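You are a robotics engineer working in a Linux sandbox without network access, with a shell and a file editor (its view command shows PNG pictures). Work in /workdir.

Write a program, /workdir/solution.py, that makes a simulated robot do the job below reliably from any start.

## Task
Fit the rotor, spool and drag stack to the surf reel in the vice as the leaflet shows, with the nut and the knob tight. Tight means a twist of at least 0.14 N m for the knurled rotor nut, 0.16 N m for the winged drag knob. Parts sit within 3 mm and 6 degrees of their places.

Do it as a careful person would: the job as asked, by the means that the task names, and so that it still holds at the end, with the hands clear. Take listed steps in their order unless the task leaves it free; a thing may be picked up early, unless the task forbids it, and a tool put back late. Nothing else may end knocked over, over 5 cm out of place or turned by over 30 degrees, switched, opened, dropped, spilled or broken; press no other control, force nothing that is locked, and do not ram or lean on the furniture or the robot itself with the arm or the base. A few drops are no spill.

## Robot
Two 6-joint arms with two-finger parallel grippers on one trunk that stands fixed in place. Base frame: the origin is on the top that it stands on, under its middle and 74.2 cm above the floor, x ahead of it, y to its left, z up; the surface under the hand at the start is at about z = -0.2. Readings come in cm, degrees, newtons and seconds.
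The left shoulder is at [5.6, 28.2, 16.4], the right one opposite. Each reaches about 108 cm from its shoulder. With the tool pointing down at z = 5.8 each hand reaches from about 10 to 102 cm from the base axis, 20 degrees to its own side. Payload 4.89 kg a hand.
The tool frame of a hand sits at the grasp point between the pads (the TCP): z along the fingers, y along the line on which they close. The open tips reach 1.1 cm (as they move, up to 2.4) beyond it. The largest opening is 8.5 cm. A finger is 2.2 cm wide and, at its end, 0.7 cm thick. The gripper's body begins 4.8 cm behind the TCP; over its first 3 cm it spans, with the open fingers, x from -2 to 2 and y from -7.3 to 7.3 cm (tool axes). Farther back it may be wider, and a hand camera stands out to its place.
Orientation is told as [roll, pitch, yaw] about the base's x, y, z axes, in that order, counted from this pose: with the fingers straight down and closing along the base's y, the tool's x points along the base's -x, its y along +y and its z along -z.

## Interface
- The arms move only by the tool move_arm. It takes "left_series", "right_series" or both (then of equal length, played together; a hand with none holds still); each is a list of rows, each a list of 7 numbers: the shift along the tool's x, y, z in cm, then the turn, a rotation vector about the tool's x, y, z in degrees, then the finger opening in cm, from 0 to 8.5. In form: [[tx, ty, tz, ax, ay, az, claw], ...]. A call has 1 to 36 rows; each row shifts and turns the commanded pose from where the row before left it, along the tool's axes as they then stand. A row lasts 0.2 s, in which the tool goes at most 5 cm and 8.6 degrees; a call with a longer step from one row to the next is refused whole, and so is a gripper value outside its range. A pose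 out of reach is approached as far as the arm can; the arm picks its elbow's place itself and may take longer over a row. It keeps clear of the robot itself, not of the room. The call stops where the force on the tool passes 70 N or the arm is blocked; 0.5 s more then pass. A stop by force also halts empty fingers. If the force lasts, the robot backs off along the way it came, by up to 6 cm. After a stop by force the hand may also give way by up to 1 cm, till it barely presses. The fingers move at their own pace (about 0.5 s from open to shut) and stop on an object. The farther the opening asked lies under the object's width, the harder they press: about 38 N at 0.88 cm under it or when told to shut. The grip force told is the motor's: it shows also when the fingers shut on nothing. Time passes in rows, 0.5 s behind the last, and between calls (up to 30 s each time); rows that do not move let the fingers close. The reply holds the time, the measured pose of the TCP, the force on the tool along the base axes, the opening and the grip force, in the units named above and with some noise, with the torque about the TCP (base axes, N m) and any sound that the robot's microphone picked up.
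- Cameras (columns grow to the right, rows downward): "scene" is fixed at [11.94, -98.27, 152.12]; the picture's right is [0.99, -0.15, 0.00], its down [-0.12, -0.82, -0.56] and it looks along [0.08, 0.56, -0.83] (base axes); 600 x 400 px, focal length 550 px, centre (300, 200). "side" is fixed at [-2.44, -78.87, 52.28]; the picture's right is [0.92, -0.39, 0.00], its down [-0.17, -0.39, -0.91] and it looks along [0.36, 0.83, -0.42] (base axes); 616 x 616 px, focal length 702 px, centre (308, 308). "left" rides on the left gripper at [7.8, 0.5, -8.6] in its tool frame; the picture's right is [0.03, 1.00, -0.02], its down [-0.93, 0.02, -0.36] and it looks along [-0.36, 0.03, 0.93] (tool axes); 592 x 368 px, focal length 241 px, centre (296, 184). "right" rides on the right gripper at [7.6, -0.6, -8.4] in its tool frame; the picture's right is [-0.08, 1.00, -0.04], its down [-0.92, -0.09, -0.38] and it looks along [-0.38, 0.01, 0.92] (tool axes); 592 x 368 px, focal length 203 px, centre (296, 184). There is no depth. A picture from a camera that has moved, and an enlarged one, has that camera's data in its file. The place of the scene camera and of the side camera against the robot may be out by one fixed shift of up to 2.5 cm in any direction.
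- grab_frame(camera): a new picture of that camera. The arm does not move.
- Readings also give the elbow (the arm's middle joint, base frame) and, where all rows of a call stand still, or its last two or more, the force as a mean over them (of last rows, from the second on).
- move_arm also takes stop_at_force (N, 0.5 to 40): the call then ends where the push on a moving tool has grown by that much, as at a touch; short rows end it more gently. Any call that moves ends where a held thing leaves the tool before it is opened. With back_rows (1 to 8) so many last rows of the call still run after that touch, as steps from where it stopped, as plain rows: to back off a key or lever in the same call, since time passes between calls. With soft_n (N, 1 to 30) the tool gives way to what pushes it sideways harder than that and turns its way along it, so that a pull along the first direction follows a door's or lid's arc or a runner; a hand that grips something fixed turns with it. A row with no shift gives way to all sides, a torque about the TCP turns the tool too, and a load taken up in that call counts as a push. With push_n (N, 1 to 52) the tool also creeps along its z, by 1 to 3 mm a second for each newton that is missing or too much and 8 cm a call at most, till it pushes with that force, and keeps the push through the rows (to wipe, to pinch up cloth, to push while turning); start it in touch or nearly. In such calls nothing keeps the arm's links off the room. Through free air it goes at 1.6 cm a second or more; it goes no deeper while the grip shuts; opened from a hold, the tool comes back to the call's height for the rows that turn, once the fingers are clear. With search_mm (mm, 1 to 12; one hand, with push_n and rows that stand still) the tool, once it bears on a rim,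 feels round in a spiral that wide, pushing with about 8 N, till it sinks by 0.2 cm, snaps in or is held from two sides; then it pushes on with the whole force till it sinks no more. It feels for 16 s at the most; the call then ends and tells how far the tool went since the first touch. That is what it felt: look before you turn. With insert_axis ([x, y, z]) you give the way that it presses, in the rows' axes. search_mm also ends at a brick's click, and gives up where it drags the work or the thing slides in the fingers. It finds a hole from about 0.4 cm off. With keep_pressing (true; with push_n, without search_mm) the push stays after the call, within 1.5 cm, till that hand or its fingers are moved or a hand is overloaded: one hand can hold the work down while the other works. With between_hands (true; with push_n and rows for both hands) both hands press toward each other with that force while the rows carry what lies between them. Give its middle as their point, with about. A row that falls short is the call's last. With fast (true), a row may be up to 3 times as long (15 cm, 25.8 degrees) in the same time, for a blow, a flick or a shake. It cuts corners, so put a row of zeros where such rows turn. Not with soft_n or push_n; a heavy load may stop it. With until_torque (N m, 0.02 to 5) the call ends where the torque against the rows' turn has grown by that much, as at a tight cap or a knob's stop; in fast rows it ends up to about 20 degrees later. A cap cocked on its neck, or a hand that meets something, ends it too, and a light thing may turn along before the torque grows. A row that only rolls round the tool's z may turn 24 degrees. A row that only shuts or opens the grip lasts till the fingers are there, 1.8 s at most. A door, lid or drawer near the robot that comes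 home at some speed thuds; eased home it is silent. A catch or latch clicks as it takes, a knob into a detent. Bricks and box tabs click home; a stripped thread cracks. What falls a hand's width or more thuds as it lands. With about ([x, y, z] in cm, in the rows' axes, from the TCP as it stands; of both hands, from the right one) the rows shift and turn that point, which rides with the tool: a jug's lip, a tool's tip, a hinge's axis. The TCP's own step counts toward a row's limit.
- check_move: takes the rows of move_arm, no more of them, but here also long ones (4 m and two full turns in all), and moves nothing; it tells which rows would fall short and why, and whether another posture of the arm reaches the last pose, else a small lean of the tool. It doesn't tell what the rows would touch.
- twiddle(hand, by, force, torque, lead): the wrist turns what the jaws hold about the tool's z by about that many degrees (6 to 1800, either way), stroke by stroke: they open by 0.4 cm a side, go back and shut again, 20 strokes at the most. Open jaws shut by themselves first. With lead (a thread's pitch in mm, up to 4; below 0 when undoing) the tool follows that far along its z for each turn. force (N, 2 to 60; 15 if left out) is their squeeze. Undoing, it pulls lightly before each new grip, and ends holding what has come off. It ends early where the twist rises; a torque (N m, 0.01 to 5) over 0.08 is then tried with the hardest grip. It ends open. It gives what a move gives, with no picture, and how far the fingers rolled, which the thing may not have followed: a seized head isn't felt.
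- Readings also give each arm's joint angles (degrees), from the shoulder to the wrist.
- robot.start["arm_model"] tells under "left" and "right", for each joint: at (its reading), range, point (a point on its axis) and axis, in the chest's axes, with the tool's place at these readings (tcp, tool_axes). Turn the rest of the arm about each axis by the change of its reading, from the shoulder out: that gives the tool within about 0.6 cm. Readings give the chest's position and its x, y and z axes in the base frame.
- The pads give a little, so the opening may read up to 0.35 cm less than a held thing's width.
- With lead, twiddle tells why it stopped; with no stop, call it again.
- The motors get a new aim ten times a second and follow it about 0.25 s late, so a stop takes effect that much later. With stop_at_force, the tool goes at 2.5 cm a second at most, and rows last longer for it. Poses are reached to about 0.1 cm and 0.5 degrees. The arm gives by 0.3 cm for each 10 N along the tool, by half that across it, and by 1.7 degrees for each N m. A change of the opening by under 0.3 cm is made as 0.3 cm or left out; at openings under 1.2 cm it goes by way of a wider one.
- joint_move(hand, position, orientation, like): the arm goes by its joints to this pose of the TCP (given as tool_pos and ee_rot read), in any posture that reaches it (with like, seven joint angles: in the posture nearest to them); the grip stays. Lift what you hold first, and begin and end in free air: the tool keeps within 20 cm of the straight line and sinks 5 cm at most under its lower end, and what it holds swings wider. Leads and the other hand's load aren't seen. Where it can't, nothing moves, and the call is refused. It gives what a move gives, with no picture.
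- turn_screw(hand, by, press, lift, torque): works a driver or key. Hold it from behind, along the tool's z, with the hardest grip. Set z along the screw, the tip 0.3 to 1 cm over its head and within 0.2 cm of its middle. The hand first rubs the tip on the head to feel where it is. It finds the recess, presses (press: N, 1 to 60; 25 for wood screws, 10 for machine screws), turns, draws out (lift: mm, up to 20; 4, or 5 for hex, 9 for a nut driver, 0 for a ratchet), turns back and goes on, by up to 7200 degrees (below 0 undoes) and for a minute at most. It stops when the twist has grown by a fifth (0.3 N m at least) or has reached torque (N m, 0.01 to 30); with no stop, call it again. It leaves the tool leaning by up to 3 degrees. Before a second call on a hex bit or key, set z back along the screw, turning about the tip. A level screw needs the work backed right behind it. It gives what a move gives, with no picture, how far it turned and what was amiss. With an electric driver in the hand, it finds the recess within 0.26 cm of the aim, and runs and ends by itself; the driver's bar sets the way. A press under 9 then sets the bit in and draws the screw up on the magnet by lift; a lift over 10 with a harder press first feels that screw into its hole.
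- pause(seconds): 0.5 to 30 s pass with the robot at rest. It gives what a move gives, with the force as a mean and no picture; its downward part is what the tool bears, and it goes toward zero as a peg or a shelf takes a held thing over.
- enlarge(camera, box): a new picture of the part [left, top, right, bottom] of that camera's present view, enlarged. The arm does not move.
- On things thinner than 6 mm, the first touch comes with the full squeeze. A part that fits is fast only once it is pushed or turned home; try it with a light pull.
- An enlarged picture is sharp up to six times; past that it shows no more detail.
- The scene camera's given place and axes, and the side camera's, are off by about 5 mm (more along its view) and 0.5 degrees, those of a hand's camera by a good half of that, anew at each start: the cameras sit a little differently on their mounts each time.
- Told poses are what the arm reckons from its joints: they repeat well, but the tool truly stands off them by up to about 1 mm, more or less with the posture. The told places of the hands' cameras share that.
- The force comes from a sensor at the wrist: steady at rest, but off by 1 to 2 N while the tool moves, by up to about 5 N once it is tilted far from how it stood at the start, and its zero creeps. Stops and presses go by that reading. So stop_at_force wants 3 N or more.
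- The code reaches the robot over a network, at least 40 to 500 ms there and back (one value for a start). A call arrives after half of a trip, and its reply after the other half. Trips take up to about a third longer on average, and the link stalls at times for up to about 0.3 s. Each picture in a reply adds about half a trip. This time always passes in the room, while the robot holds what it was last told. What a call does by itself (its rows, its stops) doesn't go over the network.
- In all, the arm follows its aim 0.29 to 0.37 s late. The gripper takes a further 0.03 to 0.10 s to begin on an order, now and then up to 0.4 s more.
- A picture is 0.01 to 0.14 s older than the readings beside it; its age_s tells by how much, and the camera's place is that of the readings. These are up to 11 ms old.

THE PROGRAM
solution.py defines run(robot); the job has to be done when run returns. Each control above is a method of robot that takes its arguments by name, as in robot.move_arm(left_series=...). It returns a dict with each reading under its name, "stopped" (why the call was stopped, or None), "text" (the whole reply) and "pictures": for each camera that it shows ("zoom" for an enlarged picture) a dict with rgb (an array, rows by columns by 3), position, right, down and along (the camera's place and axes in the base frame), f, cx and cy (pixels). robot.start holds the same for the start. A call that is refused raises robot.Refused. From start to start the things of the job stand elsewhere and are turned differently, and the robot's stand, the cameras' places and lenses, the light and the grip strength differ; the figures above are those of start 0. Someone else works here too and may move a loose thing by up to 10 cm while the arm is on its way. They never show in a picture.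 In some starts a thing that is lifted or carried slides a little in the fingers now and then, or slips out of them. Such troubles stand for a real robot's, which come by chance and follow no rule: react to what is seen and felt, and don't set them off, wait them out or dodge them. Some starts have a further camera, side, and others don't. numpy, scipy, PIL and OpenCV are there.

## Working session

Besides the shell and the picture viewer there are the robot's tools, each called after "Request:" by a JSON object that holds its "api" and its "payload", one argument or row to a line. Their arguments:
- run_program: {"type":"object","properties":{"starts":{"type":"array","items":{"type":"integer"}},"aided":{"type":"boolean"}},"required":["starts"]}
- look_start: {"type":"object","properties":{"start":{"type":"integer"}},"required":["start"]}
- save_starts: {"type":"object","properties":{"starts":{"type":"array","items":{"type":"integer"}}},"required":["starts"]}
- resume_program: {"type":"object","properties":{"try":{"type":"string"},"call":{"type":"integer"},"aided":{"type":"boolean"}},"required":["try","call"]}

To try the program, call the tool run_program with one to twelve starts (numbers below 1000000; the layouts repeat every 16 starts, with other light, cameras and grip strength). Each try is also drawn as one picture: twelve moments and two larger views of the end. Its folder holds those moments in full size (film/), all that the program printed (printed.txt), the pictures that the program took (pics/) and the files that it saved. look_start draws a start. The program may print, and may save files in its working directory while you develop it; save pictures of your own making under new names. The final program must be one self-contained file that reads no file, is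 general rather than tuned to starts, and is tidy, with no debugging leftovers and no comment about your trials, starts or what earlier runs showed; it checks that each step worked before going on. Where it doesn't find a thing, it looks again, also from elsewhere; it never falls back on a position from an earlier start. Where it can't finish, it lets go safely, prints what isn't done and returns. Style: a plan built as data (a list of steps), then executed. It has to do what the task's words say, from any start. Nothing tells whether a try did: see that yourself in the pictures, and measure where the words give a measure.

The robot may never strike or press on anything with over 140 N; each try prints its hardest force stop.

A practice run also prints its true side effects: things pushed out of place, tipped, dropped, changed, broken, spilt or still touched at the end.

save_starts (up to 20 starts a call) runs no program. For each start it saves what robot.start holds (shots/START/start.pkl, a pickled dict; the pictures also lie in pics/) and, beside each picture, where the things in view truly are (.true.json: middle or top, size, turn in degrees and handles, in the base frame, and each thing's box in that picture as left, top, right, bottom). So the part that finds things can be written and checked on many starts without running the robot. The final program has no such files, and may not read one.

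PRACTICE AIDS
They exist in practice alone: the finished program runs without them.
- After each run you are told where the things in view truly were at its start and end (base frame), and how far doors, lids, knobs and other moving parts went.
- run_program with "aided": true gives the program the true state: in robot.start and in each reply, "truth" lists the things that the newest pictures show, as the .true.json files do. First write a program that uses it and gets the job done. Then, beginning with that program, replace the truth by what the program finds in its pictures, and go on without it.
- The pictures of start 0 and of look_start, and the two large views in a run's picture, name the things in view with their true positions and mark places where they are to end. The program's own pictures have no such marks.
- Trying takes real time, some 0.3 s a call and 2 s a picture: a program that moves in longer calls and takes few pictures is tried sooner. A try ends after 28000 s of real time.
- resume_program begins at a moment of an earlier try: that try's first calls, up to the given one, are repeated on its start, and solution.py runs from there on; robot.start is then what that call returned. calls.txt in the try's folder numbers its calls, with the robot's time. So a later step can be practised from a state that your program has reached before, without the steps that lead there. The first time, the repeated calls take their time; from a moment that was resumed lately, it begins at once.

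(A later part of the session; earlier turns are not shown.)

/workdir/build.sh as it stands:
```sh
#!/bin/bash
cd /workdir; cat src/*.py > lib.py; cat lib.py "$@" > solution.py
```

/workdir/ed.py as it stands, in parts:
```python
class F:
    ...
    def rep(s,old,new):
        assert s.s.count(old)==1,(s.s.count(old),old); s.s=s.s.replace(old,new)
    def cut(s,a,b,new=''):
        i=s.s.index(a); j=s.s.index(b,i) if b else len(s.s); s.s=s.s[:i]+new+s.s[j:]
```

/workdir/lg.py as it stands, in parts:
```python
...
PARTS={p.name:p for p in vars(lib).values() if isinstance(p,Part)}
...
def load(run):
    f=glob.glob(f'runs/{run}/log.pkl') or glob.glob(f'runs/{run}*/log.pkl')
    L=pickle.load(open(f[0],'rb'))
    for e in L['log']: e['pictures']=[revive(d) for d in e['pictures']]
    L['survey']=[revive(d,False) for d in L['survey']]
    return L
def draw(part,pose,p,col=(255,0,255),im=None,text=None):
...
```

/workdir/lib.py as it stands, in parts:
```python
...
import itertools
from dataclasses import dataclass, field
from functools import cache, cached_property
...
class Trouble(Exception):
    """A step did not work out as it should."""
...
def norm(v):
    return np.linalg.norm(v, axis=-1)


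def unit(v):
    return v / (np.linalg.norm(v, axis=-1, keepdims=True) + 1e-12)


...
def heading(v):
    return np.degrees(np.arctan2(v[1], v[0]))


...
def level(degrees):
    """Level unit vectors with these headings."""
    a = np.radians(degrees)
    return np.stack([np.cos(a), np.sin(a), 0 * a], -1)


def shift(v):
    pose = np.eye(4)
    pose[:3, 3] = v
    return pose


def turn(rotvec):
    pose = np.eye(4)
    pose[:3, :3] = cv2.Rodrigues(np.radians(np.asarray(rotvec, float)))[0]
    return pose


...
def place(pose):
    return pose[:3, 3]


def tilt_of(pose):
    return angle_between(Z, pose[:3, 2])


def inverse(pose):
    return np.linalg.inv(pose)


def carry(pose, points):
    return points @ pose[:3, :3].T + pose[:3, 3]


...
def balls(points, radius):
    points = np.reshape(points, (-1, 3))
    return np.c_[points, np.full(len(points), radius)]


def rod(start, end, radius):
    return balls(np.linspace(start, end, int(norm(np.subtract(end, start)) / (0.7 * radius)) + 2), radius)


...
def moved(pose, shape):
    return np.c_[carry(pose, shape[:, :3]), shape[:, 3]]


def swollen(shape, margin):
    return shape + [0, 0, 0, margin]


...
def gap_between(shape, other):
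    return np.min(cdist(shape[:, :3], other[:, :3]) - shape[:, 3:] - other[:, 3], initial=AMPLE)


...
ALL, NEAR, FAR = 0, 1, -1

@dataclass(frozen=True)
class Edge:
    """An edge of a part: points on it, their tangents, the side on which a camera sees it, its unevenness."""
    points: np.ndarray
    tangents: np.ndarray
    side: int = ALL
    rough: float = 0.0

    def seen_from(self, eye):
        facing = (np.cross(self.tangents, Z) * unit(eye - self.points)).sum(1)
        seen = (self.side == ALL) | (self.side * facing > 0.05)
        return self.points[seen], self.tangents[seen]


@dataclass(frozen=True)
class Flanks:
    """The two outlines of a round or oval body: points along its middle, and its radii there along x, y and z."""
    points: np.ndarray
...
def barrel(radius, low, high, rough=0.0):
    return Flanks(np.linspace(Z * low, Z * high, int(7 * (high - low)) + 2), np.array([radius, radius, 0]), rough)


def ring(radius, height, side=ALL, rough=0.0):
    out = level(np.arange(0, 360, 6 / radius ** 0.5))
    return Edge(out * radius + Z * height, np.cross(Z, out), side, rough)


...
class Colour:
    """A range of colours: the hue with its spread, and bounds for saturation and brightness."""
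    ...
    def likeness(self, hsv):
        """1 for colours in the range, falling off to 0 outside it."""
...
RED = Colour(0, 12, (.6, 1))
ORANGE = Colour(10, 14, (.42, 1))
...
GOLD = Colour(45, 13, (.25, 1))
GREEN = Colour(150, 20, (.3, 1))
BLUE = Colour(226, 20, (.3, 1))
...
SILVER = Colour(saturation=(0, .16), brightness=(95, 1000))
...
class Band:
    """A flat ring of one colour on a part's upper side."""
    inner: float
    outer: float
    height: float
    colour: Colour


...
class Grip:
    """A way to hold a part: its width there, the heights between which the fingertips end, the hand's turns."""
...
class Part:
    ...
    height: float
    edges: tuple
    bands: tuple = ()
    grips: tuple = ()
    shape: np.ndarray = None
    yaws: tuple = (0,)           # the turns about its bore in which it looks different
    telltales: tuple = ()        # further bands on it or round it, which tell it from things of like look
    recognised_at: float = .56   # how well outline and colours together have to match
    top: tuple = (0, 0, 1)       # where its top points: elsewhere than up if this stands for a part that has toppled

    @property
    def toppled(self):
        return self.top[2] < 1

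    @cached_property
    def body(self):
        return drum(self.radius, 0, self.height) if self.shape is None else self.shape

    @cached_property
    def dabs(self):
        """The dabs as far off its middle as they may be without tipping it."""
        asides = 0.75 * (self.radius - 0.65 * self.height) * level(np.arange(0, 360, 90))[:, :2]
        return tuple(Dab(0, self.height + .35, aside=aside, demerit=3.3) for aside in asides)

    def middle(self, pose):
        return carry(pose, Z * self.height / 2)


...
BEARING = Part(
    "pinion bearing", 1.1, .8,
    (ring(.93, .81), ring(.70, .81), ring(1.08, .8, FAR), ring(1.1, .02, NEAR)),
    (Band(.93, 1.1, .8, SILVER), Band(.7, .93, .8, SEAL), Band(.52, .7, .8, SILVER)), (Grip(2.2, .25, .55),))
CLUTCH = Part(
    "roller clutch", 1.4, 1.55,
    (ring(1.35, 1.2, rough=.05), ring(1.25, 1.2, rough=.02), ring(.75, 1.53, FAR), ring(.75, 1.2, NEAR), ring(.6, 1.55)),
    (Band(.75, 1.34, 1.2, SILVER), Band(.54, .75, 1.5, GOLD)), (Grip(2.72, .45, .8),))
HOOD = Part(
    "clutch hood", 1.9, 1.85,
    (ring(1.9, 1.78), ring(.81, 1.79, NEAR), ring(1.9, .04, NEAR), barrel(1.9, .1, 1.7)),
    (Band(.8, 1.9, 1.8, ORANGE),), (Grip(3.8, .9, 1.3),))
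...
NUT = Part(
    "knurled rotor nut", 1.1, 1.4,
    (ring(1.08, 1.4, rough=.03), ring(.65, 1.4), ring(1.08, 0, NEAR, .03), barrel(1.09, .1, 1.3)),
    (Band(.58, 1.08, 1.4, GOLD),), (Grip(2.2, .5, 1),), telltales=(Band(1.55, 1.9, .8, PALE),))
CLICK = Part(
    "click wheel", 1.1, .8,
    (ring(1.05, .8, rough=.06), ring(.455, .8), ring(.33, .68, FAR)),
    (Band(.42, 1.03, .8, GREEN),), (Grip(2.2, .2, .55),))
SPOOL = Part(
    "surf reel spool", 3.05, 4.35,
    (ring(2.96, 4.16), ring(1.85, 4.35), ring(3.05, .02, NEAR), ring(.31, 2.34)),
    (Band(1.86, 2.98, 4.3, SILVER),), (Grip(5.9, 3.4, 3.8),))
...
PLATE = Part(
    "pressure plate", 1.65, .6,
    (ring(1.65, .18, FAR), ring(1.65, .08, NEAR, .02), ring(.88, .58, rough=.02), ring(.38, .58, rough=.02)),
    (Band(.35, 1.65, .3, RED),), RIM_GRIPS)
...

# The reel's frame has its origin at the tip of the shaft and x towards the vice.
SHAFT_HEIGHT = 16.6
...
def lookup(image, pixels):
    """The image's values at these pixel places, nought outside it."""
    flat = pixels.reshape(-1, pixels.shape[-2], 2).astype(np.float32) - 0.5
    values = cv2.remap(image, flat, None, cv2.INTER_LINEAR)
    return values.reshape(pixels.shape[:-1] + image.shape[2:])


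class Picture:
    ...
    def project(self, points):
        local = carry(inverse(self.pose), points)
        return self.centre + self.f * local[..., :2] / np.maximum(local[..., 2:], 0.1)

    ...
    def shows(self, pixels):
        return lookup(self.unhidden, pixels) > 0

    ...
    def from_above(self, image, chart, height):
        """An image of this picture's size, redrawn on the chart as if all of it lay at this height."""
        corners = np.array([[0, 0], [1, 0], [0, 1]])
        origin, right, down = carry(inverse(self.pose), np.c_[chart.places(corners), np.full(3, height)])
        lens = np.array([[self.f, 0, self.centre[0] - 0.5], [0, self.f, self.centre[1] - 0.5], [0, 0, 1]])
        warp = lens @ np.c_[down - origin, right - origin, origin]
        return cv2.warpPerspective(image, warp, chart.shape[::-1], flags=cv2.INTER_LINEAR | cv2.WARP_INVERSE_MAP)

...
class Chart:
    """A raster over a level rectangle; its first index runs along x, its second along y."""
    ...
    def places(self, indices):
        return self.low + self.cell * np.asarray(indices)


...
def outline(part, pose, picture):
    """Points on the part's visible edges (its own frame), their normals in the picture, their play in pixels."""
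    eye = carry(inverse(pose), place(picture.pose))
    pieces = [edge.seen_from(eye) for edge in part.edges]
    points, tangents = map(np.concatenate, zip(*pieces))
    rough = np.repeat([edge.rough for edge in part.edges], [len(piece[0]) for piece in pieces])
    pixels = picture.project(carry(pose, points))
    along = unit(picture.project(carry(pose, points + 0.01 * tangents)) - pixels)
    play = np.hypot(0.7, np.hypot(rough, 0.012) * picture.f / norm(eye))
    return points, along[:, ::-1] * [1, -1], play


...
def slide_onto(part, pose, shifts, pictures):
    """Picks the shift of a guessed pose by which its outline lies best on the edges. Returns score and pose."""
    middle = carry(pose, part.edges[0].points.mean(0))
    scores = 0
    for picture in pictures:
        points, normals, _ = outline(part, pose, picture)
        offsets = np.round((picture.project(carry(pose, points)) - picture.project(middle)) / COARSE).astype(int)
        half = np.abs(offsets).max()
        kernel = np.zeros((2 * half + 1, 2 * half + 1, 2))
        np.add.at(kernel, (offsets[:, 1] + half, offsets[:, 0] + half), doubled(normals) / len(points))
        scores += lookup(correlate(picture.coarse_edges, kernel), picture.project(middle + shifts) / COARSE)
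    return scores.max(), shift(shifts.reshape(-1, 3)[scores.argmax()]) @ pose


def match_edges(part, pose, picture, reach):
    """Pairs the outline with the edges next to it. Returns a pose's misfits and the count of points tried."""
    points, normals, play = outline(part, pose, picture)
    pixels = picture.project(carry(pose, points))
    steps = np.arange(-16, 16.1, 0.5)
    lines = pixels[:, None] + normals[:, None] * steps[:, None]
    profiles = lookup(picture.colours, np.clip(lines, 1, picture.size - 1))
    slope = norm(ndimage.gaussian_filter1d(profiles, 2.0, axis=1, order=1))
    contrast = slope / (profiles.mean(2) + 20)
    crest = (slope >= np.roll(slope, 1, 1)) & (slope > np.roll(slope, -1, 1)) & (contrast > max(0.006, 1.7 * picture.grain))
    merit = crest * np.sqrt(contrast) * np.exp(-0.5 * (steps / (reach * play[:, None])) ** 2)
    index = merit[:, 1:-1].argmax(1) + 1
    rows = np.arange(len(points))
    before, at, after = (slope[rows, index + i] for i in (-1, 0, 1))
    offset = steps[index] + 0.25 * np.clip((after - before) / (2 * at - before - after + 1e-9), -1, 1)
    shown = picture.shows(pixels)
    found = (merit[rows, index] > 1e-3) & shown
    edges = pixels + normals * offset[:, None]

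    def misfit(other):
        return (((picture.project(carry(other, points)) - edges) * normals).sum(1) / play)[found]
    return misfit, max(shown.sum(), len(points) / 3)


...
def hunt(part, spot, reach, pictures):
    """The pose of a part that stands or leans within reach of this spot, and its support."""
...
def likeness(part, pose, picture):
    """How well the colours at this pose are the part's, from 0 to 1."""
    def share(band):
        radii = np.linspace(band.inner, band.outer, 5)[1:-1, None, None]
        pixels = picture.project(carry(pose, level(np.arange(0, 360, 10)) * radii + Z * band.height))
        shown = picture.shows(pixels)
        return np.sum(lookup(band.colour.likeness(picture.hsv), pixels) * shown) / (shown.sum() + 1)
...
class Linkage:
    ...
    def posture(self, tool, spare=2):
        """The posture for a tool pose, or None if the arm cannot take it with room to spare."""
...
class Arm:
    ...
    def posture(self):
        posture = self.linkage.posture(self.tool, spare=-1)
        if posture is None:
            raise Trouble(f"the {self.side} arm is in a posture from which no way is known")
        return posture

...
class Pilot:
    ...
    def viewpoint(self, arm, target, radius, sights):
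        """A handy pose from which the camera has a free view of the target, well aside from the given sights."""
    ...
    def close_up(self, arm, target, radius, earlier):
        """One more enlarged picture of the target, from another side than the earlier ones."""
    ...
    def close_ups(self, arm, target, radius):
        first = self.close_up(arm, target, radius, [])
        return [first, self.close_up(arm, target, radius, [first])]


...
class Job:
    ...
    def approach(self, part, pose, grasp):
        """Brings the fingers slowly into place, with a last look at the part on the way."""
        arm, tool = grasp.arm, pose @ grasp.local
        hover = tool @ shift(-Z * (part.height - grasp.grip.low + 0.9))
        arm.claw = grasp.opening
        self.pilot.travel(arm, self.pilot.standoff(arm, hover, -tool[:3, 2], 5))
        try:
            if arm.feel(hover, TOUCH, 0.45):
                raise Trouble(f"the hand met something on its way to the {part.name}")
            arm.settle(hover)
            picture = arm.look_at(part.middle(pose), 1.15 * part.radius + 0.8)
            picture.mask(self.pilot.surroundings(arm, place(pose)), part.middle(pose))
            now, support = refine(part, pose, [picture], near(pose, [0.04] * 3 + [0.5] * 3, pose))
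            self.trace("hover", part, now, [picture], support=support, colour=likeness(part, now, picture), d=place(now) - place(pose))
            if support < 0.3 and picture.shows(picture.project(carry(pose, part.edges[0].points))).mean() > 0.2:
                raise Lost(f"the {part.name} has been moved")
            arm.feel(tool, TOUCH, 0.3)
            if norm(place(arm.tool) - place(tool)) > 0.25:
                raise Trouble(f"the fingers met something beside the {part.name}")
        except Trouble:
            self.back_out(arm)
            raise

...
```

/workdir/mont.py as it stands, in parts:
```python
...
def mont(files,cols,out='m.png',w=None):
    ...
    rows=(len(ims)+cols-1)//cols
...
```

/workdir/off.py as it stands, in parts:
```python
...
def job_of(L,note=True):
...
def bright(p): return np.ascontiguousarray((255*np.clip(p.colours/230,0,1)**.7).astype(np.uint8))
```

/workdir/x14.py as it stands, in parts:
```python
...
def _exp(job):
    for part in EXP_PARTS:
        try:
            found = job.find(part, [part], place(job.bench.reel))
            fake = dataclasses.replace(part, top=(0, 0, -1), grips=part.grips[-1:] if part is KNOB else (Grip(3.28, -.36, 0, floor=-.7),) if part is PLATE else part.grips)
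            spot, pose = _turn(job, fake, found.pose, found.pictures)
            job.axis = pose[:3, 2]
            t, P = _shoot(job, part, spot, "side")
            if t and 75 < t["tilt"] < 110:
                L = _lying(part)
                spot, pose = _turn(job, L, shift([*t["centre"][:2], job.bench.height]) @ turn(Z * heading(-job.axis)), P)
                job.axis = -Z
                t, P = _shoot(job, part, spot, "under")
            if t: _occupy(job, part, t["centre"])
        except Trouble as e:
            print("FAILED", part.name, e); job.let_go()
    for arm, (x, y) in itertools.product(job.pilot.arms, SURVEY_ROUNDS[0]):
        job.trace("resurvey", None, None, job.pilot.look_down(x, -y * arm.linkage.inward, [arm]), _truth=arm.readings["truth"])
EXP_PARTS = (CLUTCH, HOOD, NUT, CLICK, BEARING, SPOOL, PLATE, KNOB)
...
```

```bash
cd /workdir && cat ed.py && cp -r src old/src_036 && python - <<'E'
from ed import F
with F('a') as f:
    f.rep("from dataclasses import dataclass, field","from dataclasses import dataclass, field, replace")
with F('b2') as f:
    f.cut('@dataclass(frozen=True)\nclass Edge:','@dataclass(frozen=True)\nclass Flanks:','''@dataclass(frozen=True)
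class Edge:
    """An edge of a part: points on it, their tangents, the side on which a camera sees it, its unevenness."""
    points: np.ndarray
    tangents: np.ndarray
    side: int = ALL
    rough: float = 0.0
    end: int = ALL   # 1 if it is seen only from the part's top end, -1 if only from its foot

    def seen_from(self, eye):
        sights = unit(eye - self.points)
        facing = (np.cross(self.tangents, Z) * sights).sum(1)
        seen = ((self.side == ALL) | (self.side * facing > 0.05)) & ((self.end == ALL) | (self.end * sights[:, 2] > 0.1))
        return self.points[seen], self.tangents[seen]


''')
    f.rep('''def ring(radius, height, side=ALL, rough=0.0):
    out = level(np.arange(0, 360, 6 / radius ** 0.5))
    return Edge(out * radius + Z * height, np.cross(Z, out), side, rough)
''','''def ring(radius, height, side=ALL, rough=0.0, end=ALL):
    out = level(np.arange(0, 360, 6 / radius ** 0.5))
    return Edge(out * radius + Z * height, np.cross(Z, out), side, rough, end)


def drum_edges(radius, low, high, under=(), over=(), rough=0.02):
    """The edges of a drum from any side. An end face that is in plain view is given by the radii of the rings on it."""
    edges = [ring(radius, low, NEAR, rough), ring(radius, high, NEAR, rough), barrel(radius, low + .05, high - .05, rough)]
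    for end, height, radii in ((-1, low, under), (1, high, over)):
        edges += [ring(r, height, FAR if r == radius else ALL, rough, end) for r in radii]
    return tuple(edges)
''')
    f.rep("GREEN = Colour","LIME = Colour(66, 10, (.35, 1))\nGREEN = Colour")
    f.rep('''    """A flat ring of one colour on a part's upper side."""
    inner: float
    outer: float
    height: float
    colour: Colour
''','''    """A flat ring of one colour on a part."""
    inner: float
    outer: float
    height: float
    colour: Colour

    def seen_from(self, _):
        return np.concatenate([ring(radius, self.height).points for radius in np.linspace(self.inner, self.outer, 5)[1:-1]])


@dataclass(frozen=True)
class Belt:
    """A stretch of one colour round a part's side."""
    outer: float
    low: float
    high: float
    colour: Colour

    def seen_from(self, eye):
        points = np.concatenate([ring(self.outer, height).points for height in np.linspace(self.low, self.high, 5)[1:-1]])
        return points[unit(points[:, :2]) @ unit(eye[:2]) > 0.5]
''')
    f.cut("    top: tuple = (0, 0, 1) ","    @cached_property\n    def body",'''    stance: np.ndarray = field(default_factory=lambda: np.eye(4))   # the frame of edges and bands in this one

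    @property
    def toppled(self):
        return tilt_of(self.stance) > 0

    def lying(self, radius, edges, belts, held_at=1.0, width=None, tilt=90):
        """The part on its side, as a thing of its own whose frame stands upright on the bench."""
        stance = shift(Z * radius) @ turn(Y * tilt) @ shift(-Z * self.height / 2)
        grip = Grip(width or 2 * radius, radius - .6, radius - .25, (0, 180), (held_at - self.height / 2, 0))
        return replace(self, radius=np.hypot(radius, self.height / 2), height=2 * radius, edges=edges, bands=belts, grips=(grip,),
                       shape=moved(stance, self.body), yaws=tuple(range(0, 360, 12)), telltales=(), stance=stance)

    def upturned(self, edges, bands, grips):
        """The part upside down, as a thing of its own whose frame stands upright on the bench."""
        stance = shift(Z * self.height) @ turn(X * 180)
        return replace(self, edges=edges, bands=bands, grips=grips, telltales=(), stance=stance)

''')
    f.rep("# The reel's frame has its origin",'''CLUTCH_RACE = drum_edges(1.36, 0, 1.2, (1.36, .62), (1.36,), rough=.04)
HOOD_SHELL = drum_edges(1.9, .02, 1.78, (1.9, 1.6), (1.9, .81))
SPOOL_SKIRT = drum_edges(3.05, 0, 1.85, (3.05, 2.8))
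TOPPLED = {
    BEARING: [BEARING.lying(1.1, drum_edges(1.1, 0, .8, *[(1.1, .93, .7)] * 2), (Belt(1.1, 0, .8, SILVER),))],
    CLUTCH: [CLUTCH.lying(1.38, CLUTCH_RACE + drum_edges(.75, 1.2, 1.55, (), (.75, .6))[1:], (Belt(1.36, 0, 1.2, SILVER),)),
             CLUTCH.upturned(CLUTCH_RACE, (Band(.75, 1.34, 0, SILVER), Band(.54, .75, 0, SILVER)), (Grip(2.72, .7, 1.1),))],
    HOOD: [HOOD.lying(1.9, HOOD_SHELL, (Belt(1.9, 0, 1.7, ORANGE),)),
           HOOD.upturned(HOOD_SHELL, (Band(1.2, 1.9, 0, ORANGE),), HOOD.grips)],
    NUT: [NUT.lying(1.1, drum_edges(1.08, 0, 1.4, *[(1.08, .65)] * 2, rough=.03), (Belt(1.08, 0, 1.4, GOLD),))],
    CLICK: [CLICK.lying(1.1, drum_edges(1.05, 0, .8, *[(1.05, .455)] * 2, rough=.05), (Belt(1.05, 0, .8, GREEN),))],
    SPOOL: [SPOOL.lying(3, SPOOL_SKIRT + drum_edges(2.96, 4.05, 4.25, (), (2.96, 1.85)) + (barrel(2.62, 2.3, 3.8, .03),),
                        (Belt(2.62, 2.3, 3.9, LIME),), held_at=3.6, width=5.9, tilt=92),
            SPOOL.upturned(SPOOL_SKIRT, (Band(1.2, 3.05, 0, GOLD),), (Grip(6.1, 3.2, 3.7),))],
    PLATE: [PLATE.upturned(drum_edges(1.65, 0, .18, (1.65, .38)), (Band(.4, 1.65, 0, RED),), (Grip(3.28, .1, .4),))],
}

# The reel's frame has its origin''')
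with F('c') as f:
    f.rep('''    eye = carry(inverse(pose), place(picture.pose))
    pieces = [edge.seen_from(eye) for edge in part.edges]
    points, tangents = map(np.concatenate, zip(*pieces))
''','''    eye = carry(inverse(pose @ part.stance), place(picture.pose))
    pieces = [edge.seen_from(eye) for edge in part.edges]
    points, tangents = map(np.concatenate, zip(*pieces))
    points, onward = carry(part.stance, points), carry(part.stance, points + 0.01 * tangents)
''')
    f.rep("carry(pose, points + 0.01 * tangents)) - pixels","carry(pose, onward)) - pixels")
    f.rep("middle = carry(pose, part.edges[0].points.mean(0))","middle = carry(pose @ part.stance, part.edges[0].points.mean(0))")
    f.cut("    def share(band):","        shown = picture.shows(pixels)\n        return np.sum(lookup(band",'''    pose = pose @ part.stance

    def share(band):
        pixels = picture.project(carry(pose, band.seen_from(carry(inverse(pose), place(picture.pose)))))
''')
with F('g') as f:
    f.rep("carry(pose, part.edges[0].points)","carry(pose @ part.stance, part.edges[0].points)")
E
./build.sh x_trace.py; cat > t41.py <<'E'
from off import *
import time
ims=[]
for r in sys.argv[1:]:
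  L=load(r)
  for i,e in enumerate(L['log']):
    if e['tag'] in('side','under'):
        part=PARTS[e['part']];P=e['pictures'][:2];c=place(e['pose']);spot=np.r_[c[:2]+[.4,-.3],L['height']+.8]
        res=[];t=time.time()
        for g in [part]+TOPPLED[part]:
            pose,s=hunt(g,spot,1.2,P);col=np.mean([likeness(g,pose,p) for p in P]);res.append((s*col,g,pose,s,col))
        m,g,pose,s,col=max(res,key=lambda r:r[0])
        print(r[-3:],i,part.name[-7:],[(round(r[3],2).item(),round(r[4],2).item()) for r in res],'d',part.middle(pose@g.stance)-c,'tilt %.0f hd %.0f'%(tilt_of(pose@g.stance),heading((pose@g.stance)[:3,2])),'true',e['truth'][0]['tilt'],round(heading(e['values']['_axis'])),'%.0fs'%(time.time()-t))
        for p in e['pictures'][1:]:
            u=p.project(c).astype(int);rr=int(1.5*part.radius*p.f/norm(place(p.pose)-c))
            im=cv2.getRectSubPix(draw(g,pose,p,im=bright(p)),(2*rr,2*rr),tuple(map(float,u)));ims.append(cv2.resize(im,(260,260),interpolation=cv2.INTER_CUBIC))
mont(ims[:24],6,w=260)
E
python t41.py 036_start131 036_start140
```

```text
class F:
    def __init__(s,n): import glob; s.n=(glob.glob(f'src/{n}*')+[n])[0]; s.s=open(s.n).read()
    def __enter__(s): return s
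    def __exit__(s,*a):
        if a[0] is None: open(s.n,'w').write(s.s)
    def rep(s,old,new):
        assert s.s.count(old)==1,(s.s.count(old),old); s.s=s.s.replace(old,new)
    def cut(s,a,b,new=''):
        i=s.s.index(a); j=s.s.index(b,i) if b else len(s.s); s.s=s.s[:i]+new+s.s[j:]
131 6  clutch [(0.6, 0.2), (0.96, 0.96), (0.71, 0.87)] d [-0.01 -0.11  0.02] tilt 90 hd -170 true 90 -170 4s
131 10  clutch [(0.52, 0.19), (0.94, 0.98), (0.69, 0.81)] d [ 0.05 -0.13  0.06] tilt 89 hd -90 true 90 -180 4s
131 15 ch hood [(0.4, 0.92), (0.88, 0.99), (0.42, 0.79)] d [ 0.04 -0.01 -0.08] tilt 88 hd -21 true 90 -20 4s
131 19 ch hood [(0.37, 0.71), (0.9, 0.99), (0.45, 0.72)] d [ 0.03 -0.08 -0.09] tilt 88 hd -30 true 90 -180 4s
131 24 tor nut [(0.67, 0.82), (1.0, 0.98)] d [-0.01 -0.02  0.03] tilt 89 hd 170 true 90 -10 3s
131 28 tor nut [(0.68, 0.78), (0.99, 0.98)] d [-0.   -0.04 -0.11] tilt 90 hd 179 true 90 -180 3s
131 33 k wheel [(0.58, 0.62), (1.0, 0.98)] d [ 0.01 -0.02  0.04] tilt 90 hd 10 true 90 10 3s
131 37 k wheel [(0.58, 0.45), (0.98, 0.98)] d [ 0.02 -0.08  0.08] tilt 90 hd 30 true 90 -180 3s
131 42 bearing [(0.56, 0.64), (0.94, 0.97)] d [ 0.01 -0.05 -0.03] tilt 91 hd -2 true 90 0 3s
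131 46 bearing [(0.41, 0.47), (0.91, 0.98)] d [-0.05 -0.08 -0.11] tilt 90 hd -61 true 90 -180 3s
131 51 l spool [(0.39, 0.31), (0.85, 0.99), (0.47, 0.38)] d [-0.01 -0.06  0.07] tilt 92 hd 20 true 92 20 5s
131 56 e plate [(0.51, 0.99), (0.96, 0.99)] d [ 0.02 -0.09 -0.06] tilt 179 hd 44 true 180 10 1s
140 6  clutch [(0.3, 0.13), (0.41, 0.96), (0.43, 0.91)] d [ 0.25 -0.31  1.23] tilt 89 hd 10 true 90 10 4s
140 10  clutch [(0.45, 0.21), (0.89, 0.98), (0.6, 0.82)] d [-0.02  0.03  0.08] tilt 90 hd -91 true 90 -180 4s
140 17 ch hood [(0.93, 1.0), (0.95, 0.74), (0.6, 1.0)] d [ 0.01 -0.05 -0.07] tilt 0 hd 116 true 0 -180 4s
140 26 k wheel [(0.36, 0.23), (0.56, 0.5)] d [-0.06  0.1   0.03] tilt 87 hd -170 true 90 10 3s
140 30 k wheel [(0.54, 0.67), (0.98, 0.98)] d [-0.03 -0.    0.11] tilt 90 hd -150 true 90 -180 3s
140 39 l spool [(0.31, 0.36), (0.69, 0.99), (0.37, 0.49)] d [ 0.02  0.07 -0.07] tilt 92 hd -48 true 92 -50 5s
140 43 l spool [(0.32, 0.55), (0.81, 0.99), (0.43, 0.45)] d [0.   0.03 0.05] tilt 92 hd 90 true 92 -180 5s
```

View /workdir/m.png

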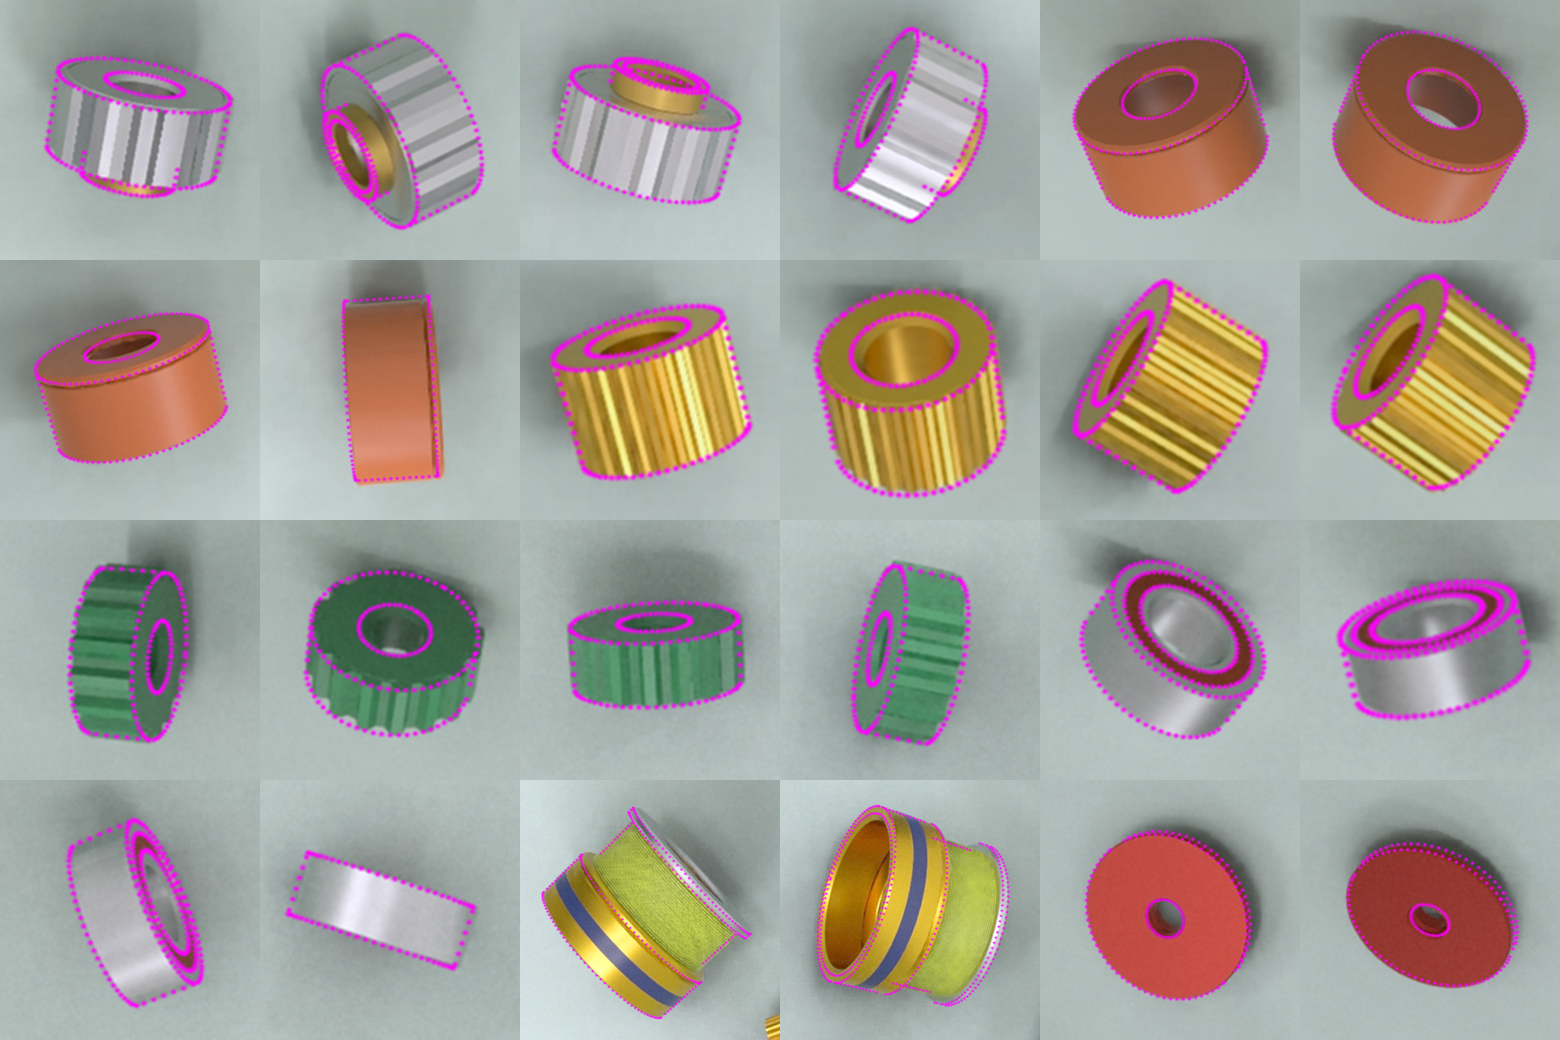

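```bash
cd /workdir; python - <<'E'
from ed import F
with F('b2') as f:
    f.rep('''    floor: float = -0.52   # how low the corners of slanting pads may come
''','''    floor: float = -0.47   # how low the corners of slanting pads may come
    ahead: float = 0.5     # how far towards those corners the hold may be
''')
    f.rep("np.clip(tilt / 40, -0.5, 0.5)","np.clip(tilt / 40, -self.ahead, self.ahead)")
    f.rep("Grip(3.28, -.36, -.2), Pinch","Grip(3.28, -.35, -.2), Pinch")
    f.rep("   # the frame of edges and bands in this one\n","   # the frame of edges and bands in this one\n    swing: float = 90            # by how much it has to be turned to come to rest nearer to upright\n")
    f.rep('''def upturned(self, edges, bands, grips):''','''def upturned(self, edges, bands, grips, swing=90):''')
    f.rep("grips=grips, telltales=(), stance=stance)","grips=grips, telltales=(), stance=stance, swing=swing)")
    f.rep("(Grip(3.28, .1, .4),))]","(Grip(3.28, .25, .4, ahead=.9),), 104)]")
    f.rep("drum_edges(2.96, 4.05, 4.25, (), (2.96, 1.85))","drum_edges(2.96, 4.03, 4.16, (), (2.96, 1.85))")
with F('e') as f:
    f.rep('''        fore = [rod(elbow + 1.1 * step, elbow, 6.4), rod(elbow, wrist, 4.8)]
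''','''        lid = elbow + 1.47 * step + 4.9 * level(np.arange(0, 360, 45)) @ [level(posture[0]), Z, Z]
        fore = [rod(elbow + 1.1 * step, elbow, 6.4), balls(lid, 1.5), rod(elbow, wrist, 4.8)]
''')
    f.rep('''        if abs(np.degrees(roll)) > self.roll_limit - 2 * spare:
            return None
        return np.r_[swing, np.degrees([shoulder, elbow, pitch, np.arcsin(tool[:3, 2] @ left), roll])]''',
'''        lean = np.arcsin(tool[:3, 2] @ left)
        if abs(np.degrees(roll)) > self.roll_limit - 2 * spare or abs(np.degrees(lean)) > 78 - 2 * spare:
            return None
        return np.r_[swing, np.degrees([shoulder, elbow, pitch, lean, roll])]''')
with F('f') as f:
    f.rep("hand to obstacles, hand to the arm's own base,\n        wrist to that base,","hand to obstacles, hand to its own arm,\n        wrist to the arm's base,")
    f.rep('''        own, links = np.concatenate([upper, arm.linkage.foot]), np.concatenate([upper, fore, wrist])
''','''        base, links = np.concatenate([upper, arm.linkage.foot]), np.concatenate([upper, fore, wrist])
        own = np.concatenate([base, fore])
''')
    f.rep("gap_between(swollen(wrist, 3.3), own)","gap_between(swollen(wrist, 3.3), base)")
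    f.cut("    def close_up(self, arm, target, radius, earlier):","        if tool is None:\n            raise Trouble(f\"the {arm.side} hand has no view",'''    def close_up(self, arm, target, radius, earlier, shunned=()):
        """One more enlarged picture of the target, from another side than the earlier ones and the shunned sights."""
        tool = self.viewpoint(arm, target, radius, [*shunned, *(target - place(picture.pose) for picture in earlier)])
''')
    f.cut("    def close_ups(",None,'''    def close_ups(self, arm, target, radius, shunned=()):
        first = self.close_up(arm, target, radius, [], shunned)
        return [first, self.close_up(arm, target, radius, [first], shunned)]


''')
E
./build.sh x_trace.py
cat > t42.py <<'E'
from off import *
L=load('036_start131');j=job_of(L,False);b=j.bench
R=[e for e in L['log'] if e['tag']=='resurvey']
T={t['name']:t['centre'] for e in R for t in e['values']['_truth']}
def novelties(before, after, height):
    eye = place(after.pose)
    chart = Chart(eye - [22, 34, 0], eye + [22, 34, 0], 0.15)
    old, new = (np.log(p.from_above(cv2.GaussianBlur(p.colours, (0, 0), 1.0), chart, height) + 20) for p in (before, after))
    old, new = (flat - cv2.GaussianBlur(flat, (0, 0), 8) for flat in (old, new))
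    shown = ndimage.binary_erosion(np.prod([p.from_above(p.unhidden, chart, height) for p in (before, after)], axis=0), iterations=8)
    lowest, highest = cv2.erode(old, np.ones((3, 3))), cv2.dilate(old, np.ones((3, 3)))
    score = cv2.GaussianBlur(np.minimum(np.minimum(norm(new - np.clip(new, lowest, highest)), norm(new)), 0.3) * shown, (0, 0), 4)
    peaks = (score > 0.02) & (score == ndimage.maximum_filter(score, 31))
    return np.c_[chart.places(np.argwhere(peaks)), score[peaks]],score
ims=[]
for k,e in enumerate(R):
    o,n=L['survey'][2*k+1],e['pictures'][1]
    s,im=novelties(o,n,b.height+1)
    print(k,place(o.pose),place(n.pose)-place(o.pose),[(min(T,key=lambda t:norm(T[t][:2]-r[:2]))[-6:],round(min(norm(T[t][:2]-r[:2]) for t in T),1).item(),int(1000*r[2])) for r in s[np.argsort(-s[:,2])][:11]])
    if k in(1,2,5): ims+=[bright(n),np.repeat(np.clip(im*2000,0,255).astype(np.uint8)[...,None],3,2)]
mont(ims,2,w=560)
E
python t42.py
```

```text
0 [36.21 25.89 47.72] [-0.35  0.12  0.28] [(' wheel', 0.2, 238), ('g knob', 1.8, 234), ('earing', 0.4, 212), ('clutch', 12.7, 159), ('g disc', 7.8, 119), ('clutch', 13.2, 102), ('eaflet', 14.2, 61), ('g disc', 16.0, 50), ('g disc', 16.2, 45), ('g disc', 27.2, 29), ('g disc', 27.3, 21)]
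1 [36.12  7.89 47.71] [-0.17  0.13  0.23] [(' wheel', 0.1, 246), ('earing', 0.9, 146), ('earing', 2.9, 139), ('g disc', 7.3, 115), ('earing', 8.3, 114), ('g disc', 7.5, 104), ('or nut', 11.8, 96), ('clutch', 9.7, 90), ('clutch', 10.4, 89), ('clutch', 5.9, 89), ('clutch', 5.1, 79)]
2 [18.28  7.97 47.74] [-0.29  0.04  0.3 ] [(' plate', 0.1, 296), (' spool', 3.2, 292), (' spool', 1.6, 289), ('h hood', 0.4, 282), ('or nut', 0.3, 271), ('clutch', 0.6, 255), ('h hood', 8.6, 92), (' board', 1.0, 62), ('clutch', 10.2, 60), (' board', 5.0, 60), (' rotor', 6.6, 53)]
3 [18.38 25.85 47.81] [-0.35  0.09  0.19] [(' plate', 0.2, 296), ('or nut', 0.5, 269), (' spool', 1.4, 246), ('clutch', 10.9, 120), (' spool', 16.4, 85), (' spool', 21.9, 72), (' spool', 19.1, 55), ('g disc', 8.6, 40), (' plate', 11.3, 40), (' spool', 10.5, 39), ('g disc', 4.4, 37)]
4 [ 36.08 -26.02  47.9 ] [-0.01  0.03  0.01] [('clutch', 1.6, 135), ('p tray', 11.1, 105), ('g disc', 10.4, 95), ('g disc', 9.3, 87), ('or nut', 12.4, 85), ('clutch', 5.7, 82), ('clutch', 9.2, 77), ('or nut', 12.6, 75), ('eaflet', 15.6, 74), ('p tray', 18.8, 73), ('p tray', 14.3, 70)]
5 [36.05 -7.89 47.96] [-0.13 -0.1   0.04] [(' wheel', 0.3, 260), ('or nut', 1.4, 156), ('clutch', 1.5, 133), ('g knob', 4.8, 121), ('eaflet', 11.1, 104), (' wheel', 6.8, 102), ('eaflet', 5.1, 100), ('eaflet', 6.4, 89), ('p tray', 11.4, 89), ('or nut', 7.3, 85), ('or nut', 11.9, 82)]
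6 [18.21 -8.02 48.05] [-0.23 -0.02 -0.13] [(' plate', 0.6, 297), ('h hood', 0.4, 288), ('or nut', 0.4, 272), ('clutch', 0.2, 206), ('g disc', 6.3, 117), ('g disc', 5.9, 100), (' spool', 6.8, 93), (' plate', 8.7, 91), ('p tray', 10.9, 81), ('p tray', 9.7, 64), ('p tray', 8.9, 61)]
7 [ 18.21 -25.76  47.97] [-0.13 -0.24  0.06] [('h hood', 0.6, 290), ('clutch', 0.6, 227), (' board', 6.7, 122), ('p tray', 13.7, 118), (' board', 16.0, 105), ('p tray', 25.3, 89), ('p tray', 25.4, 89), ('h hood', 9.2, 84), ('h hood', 7.9, 78), ('p tray', 10.2, 76), ('p tray', 26.6, 72)]
```

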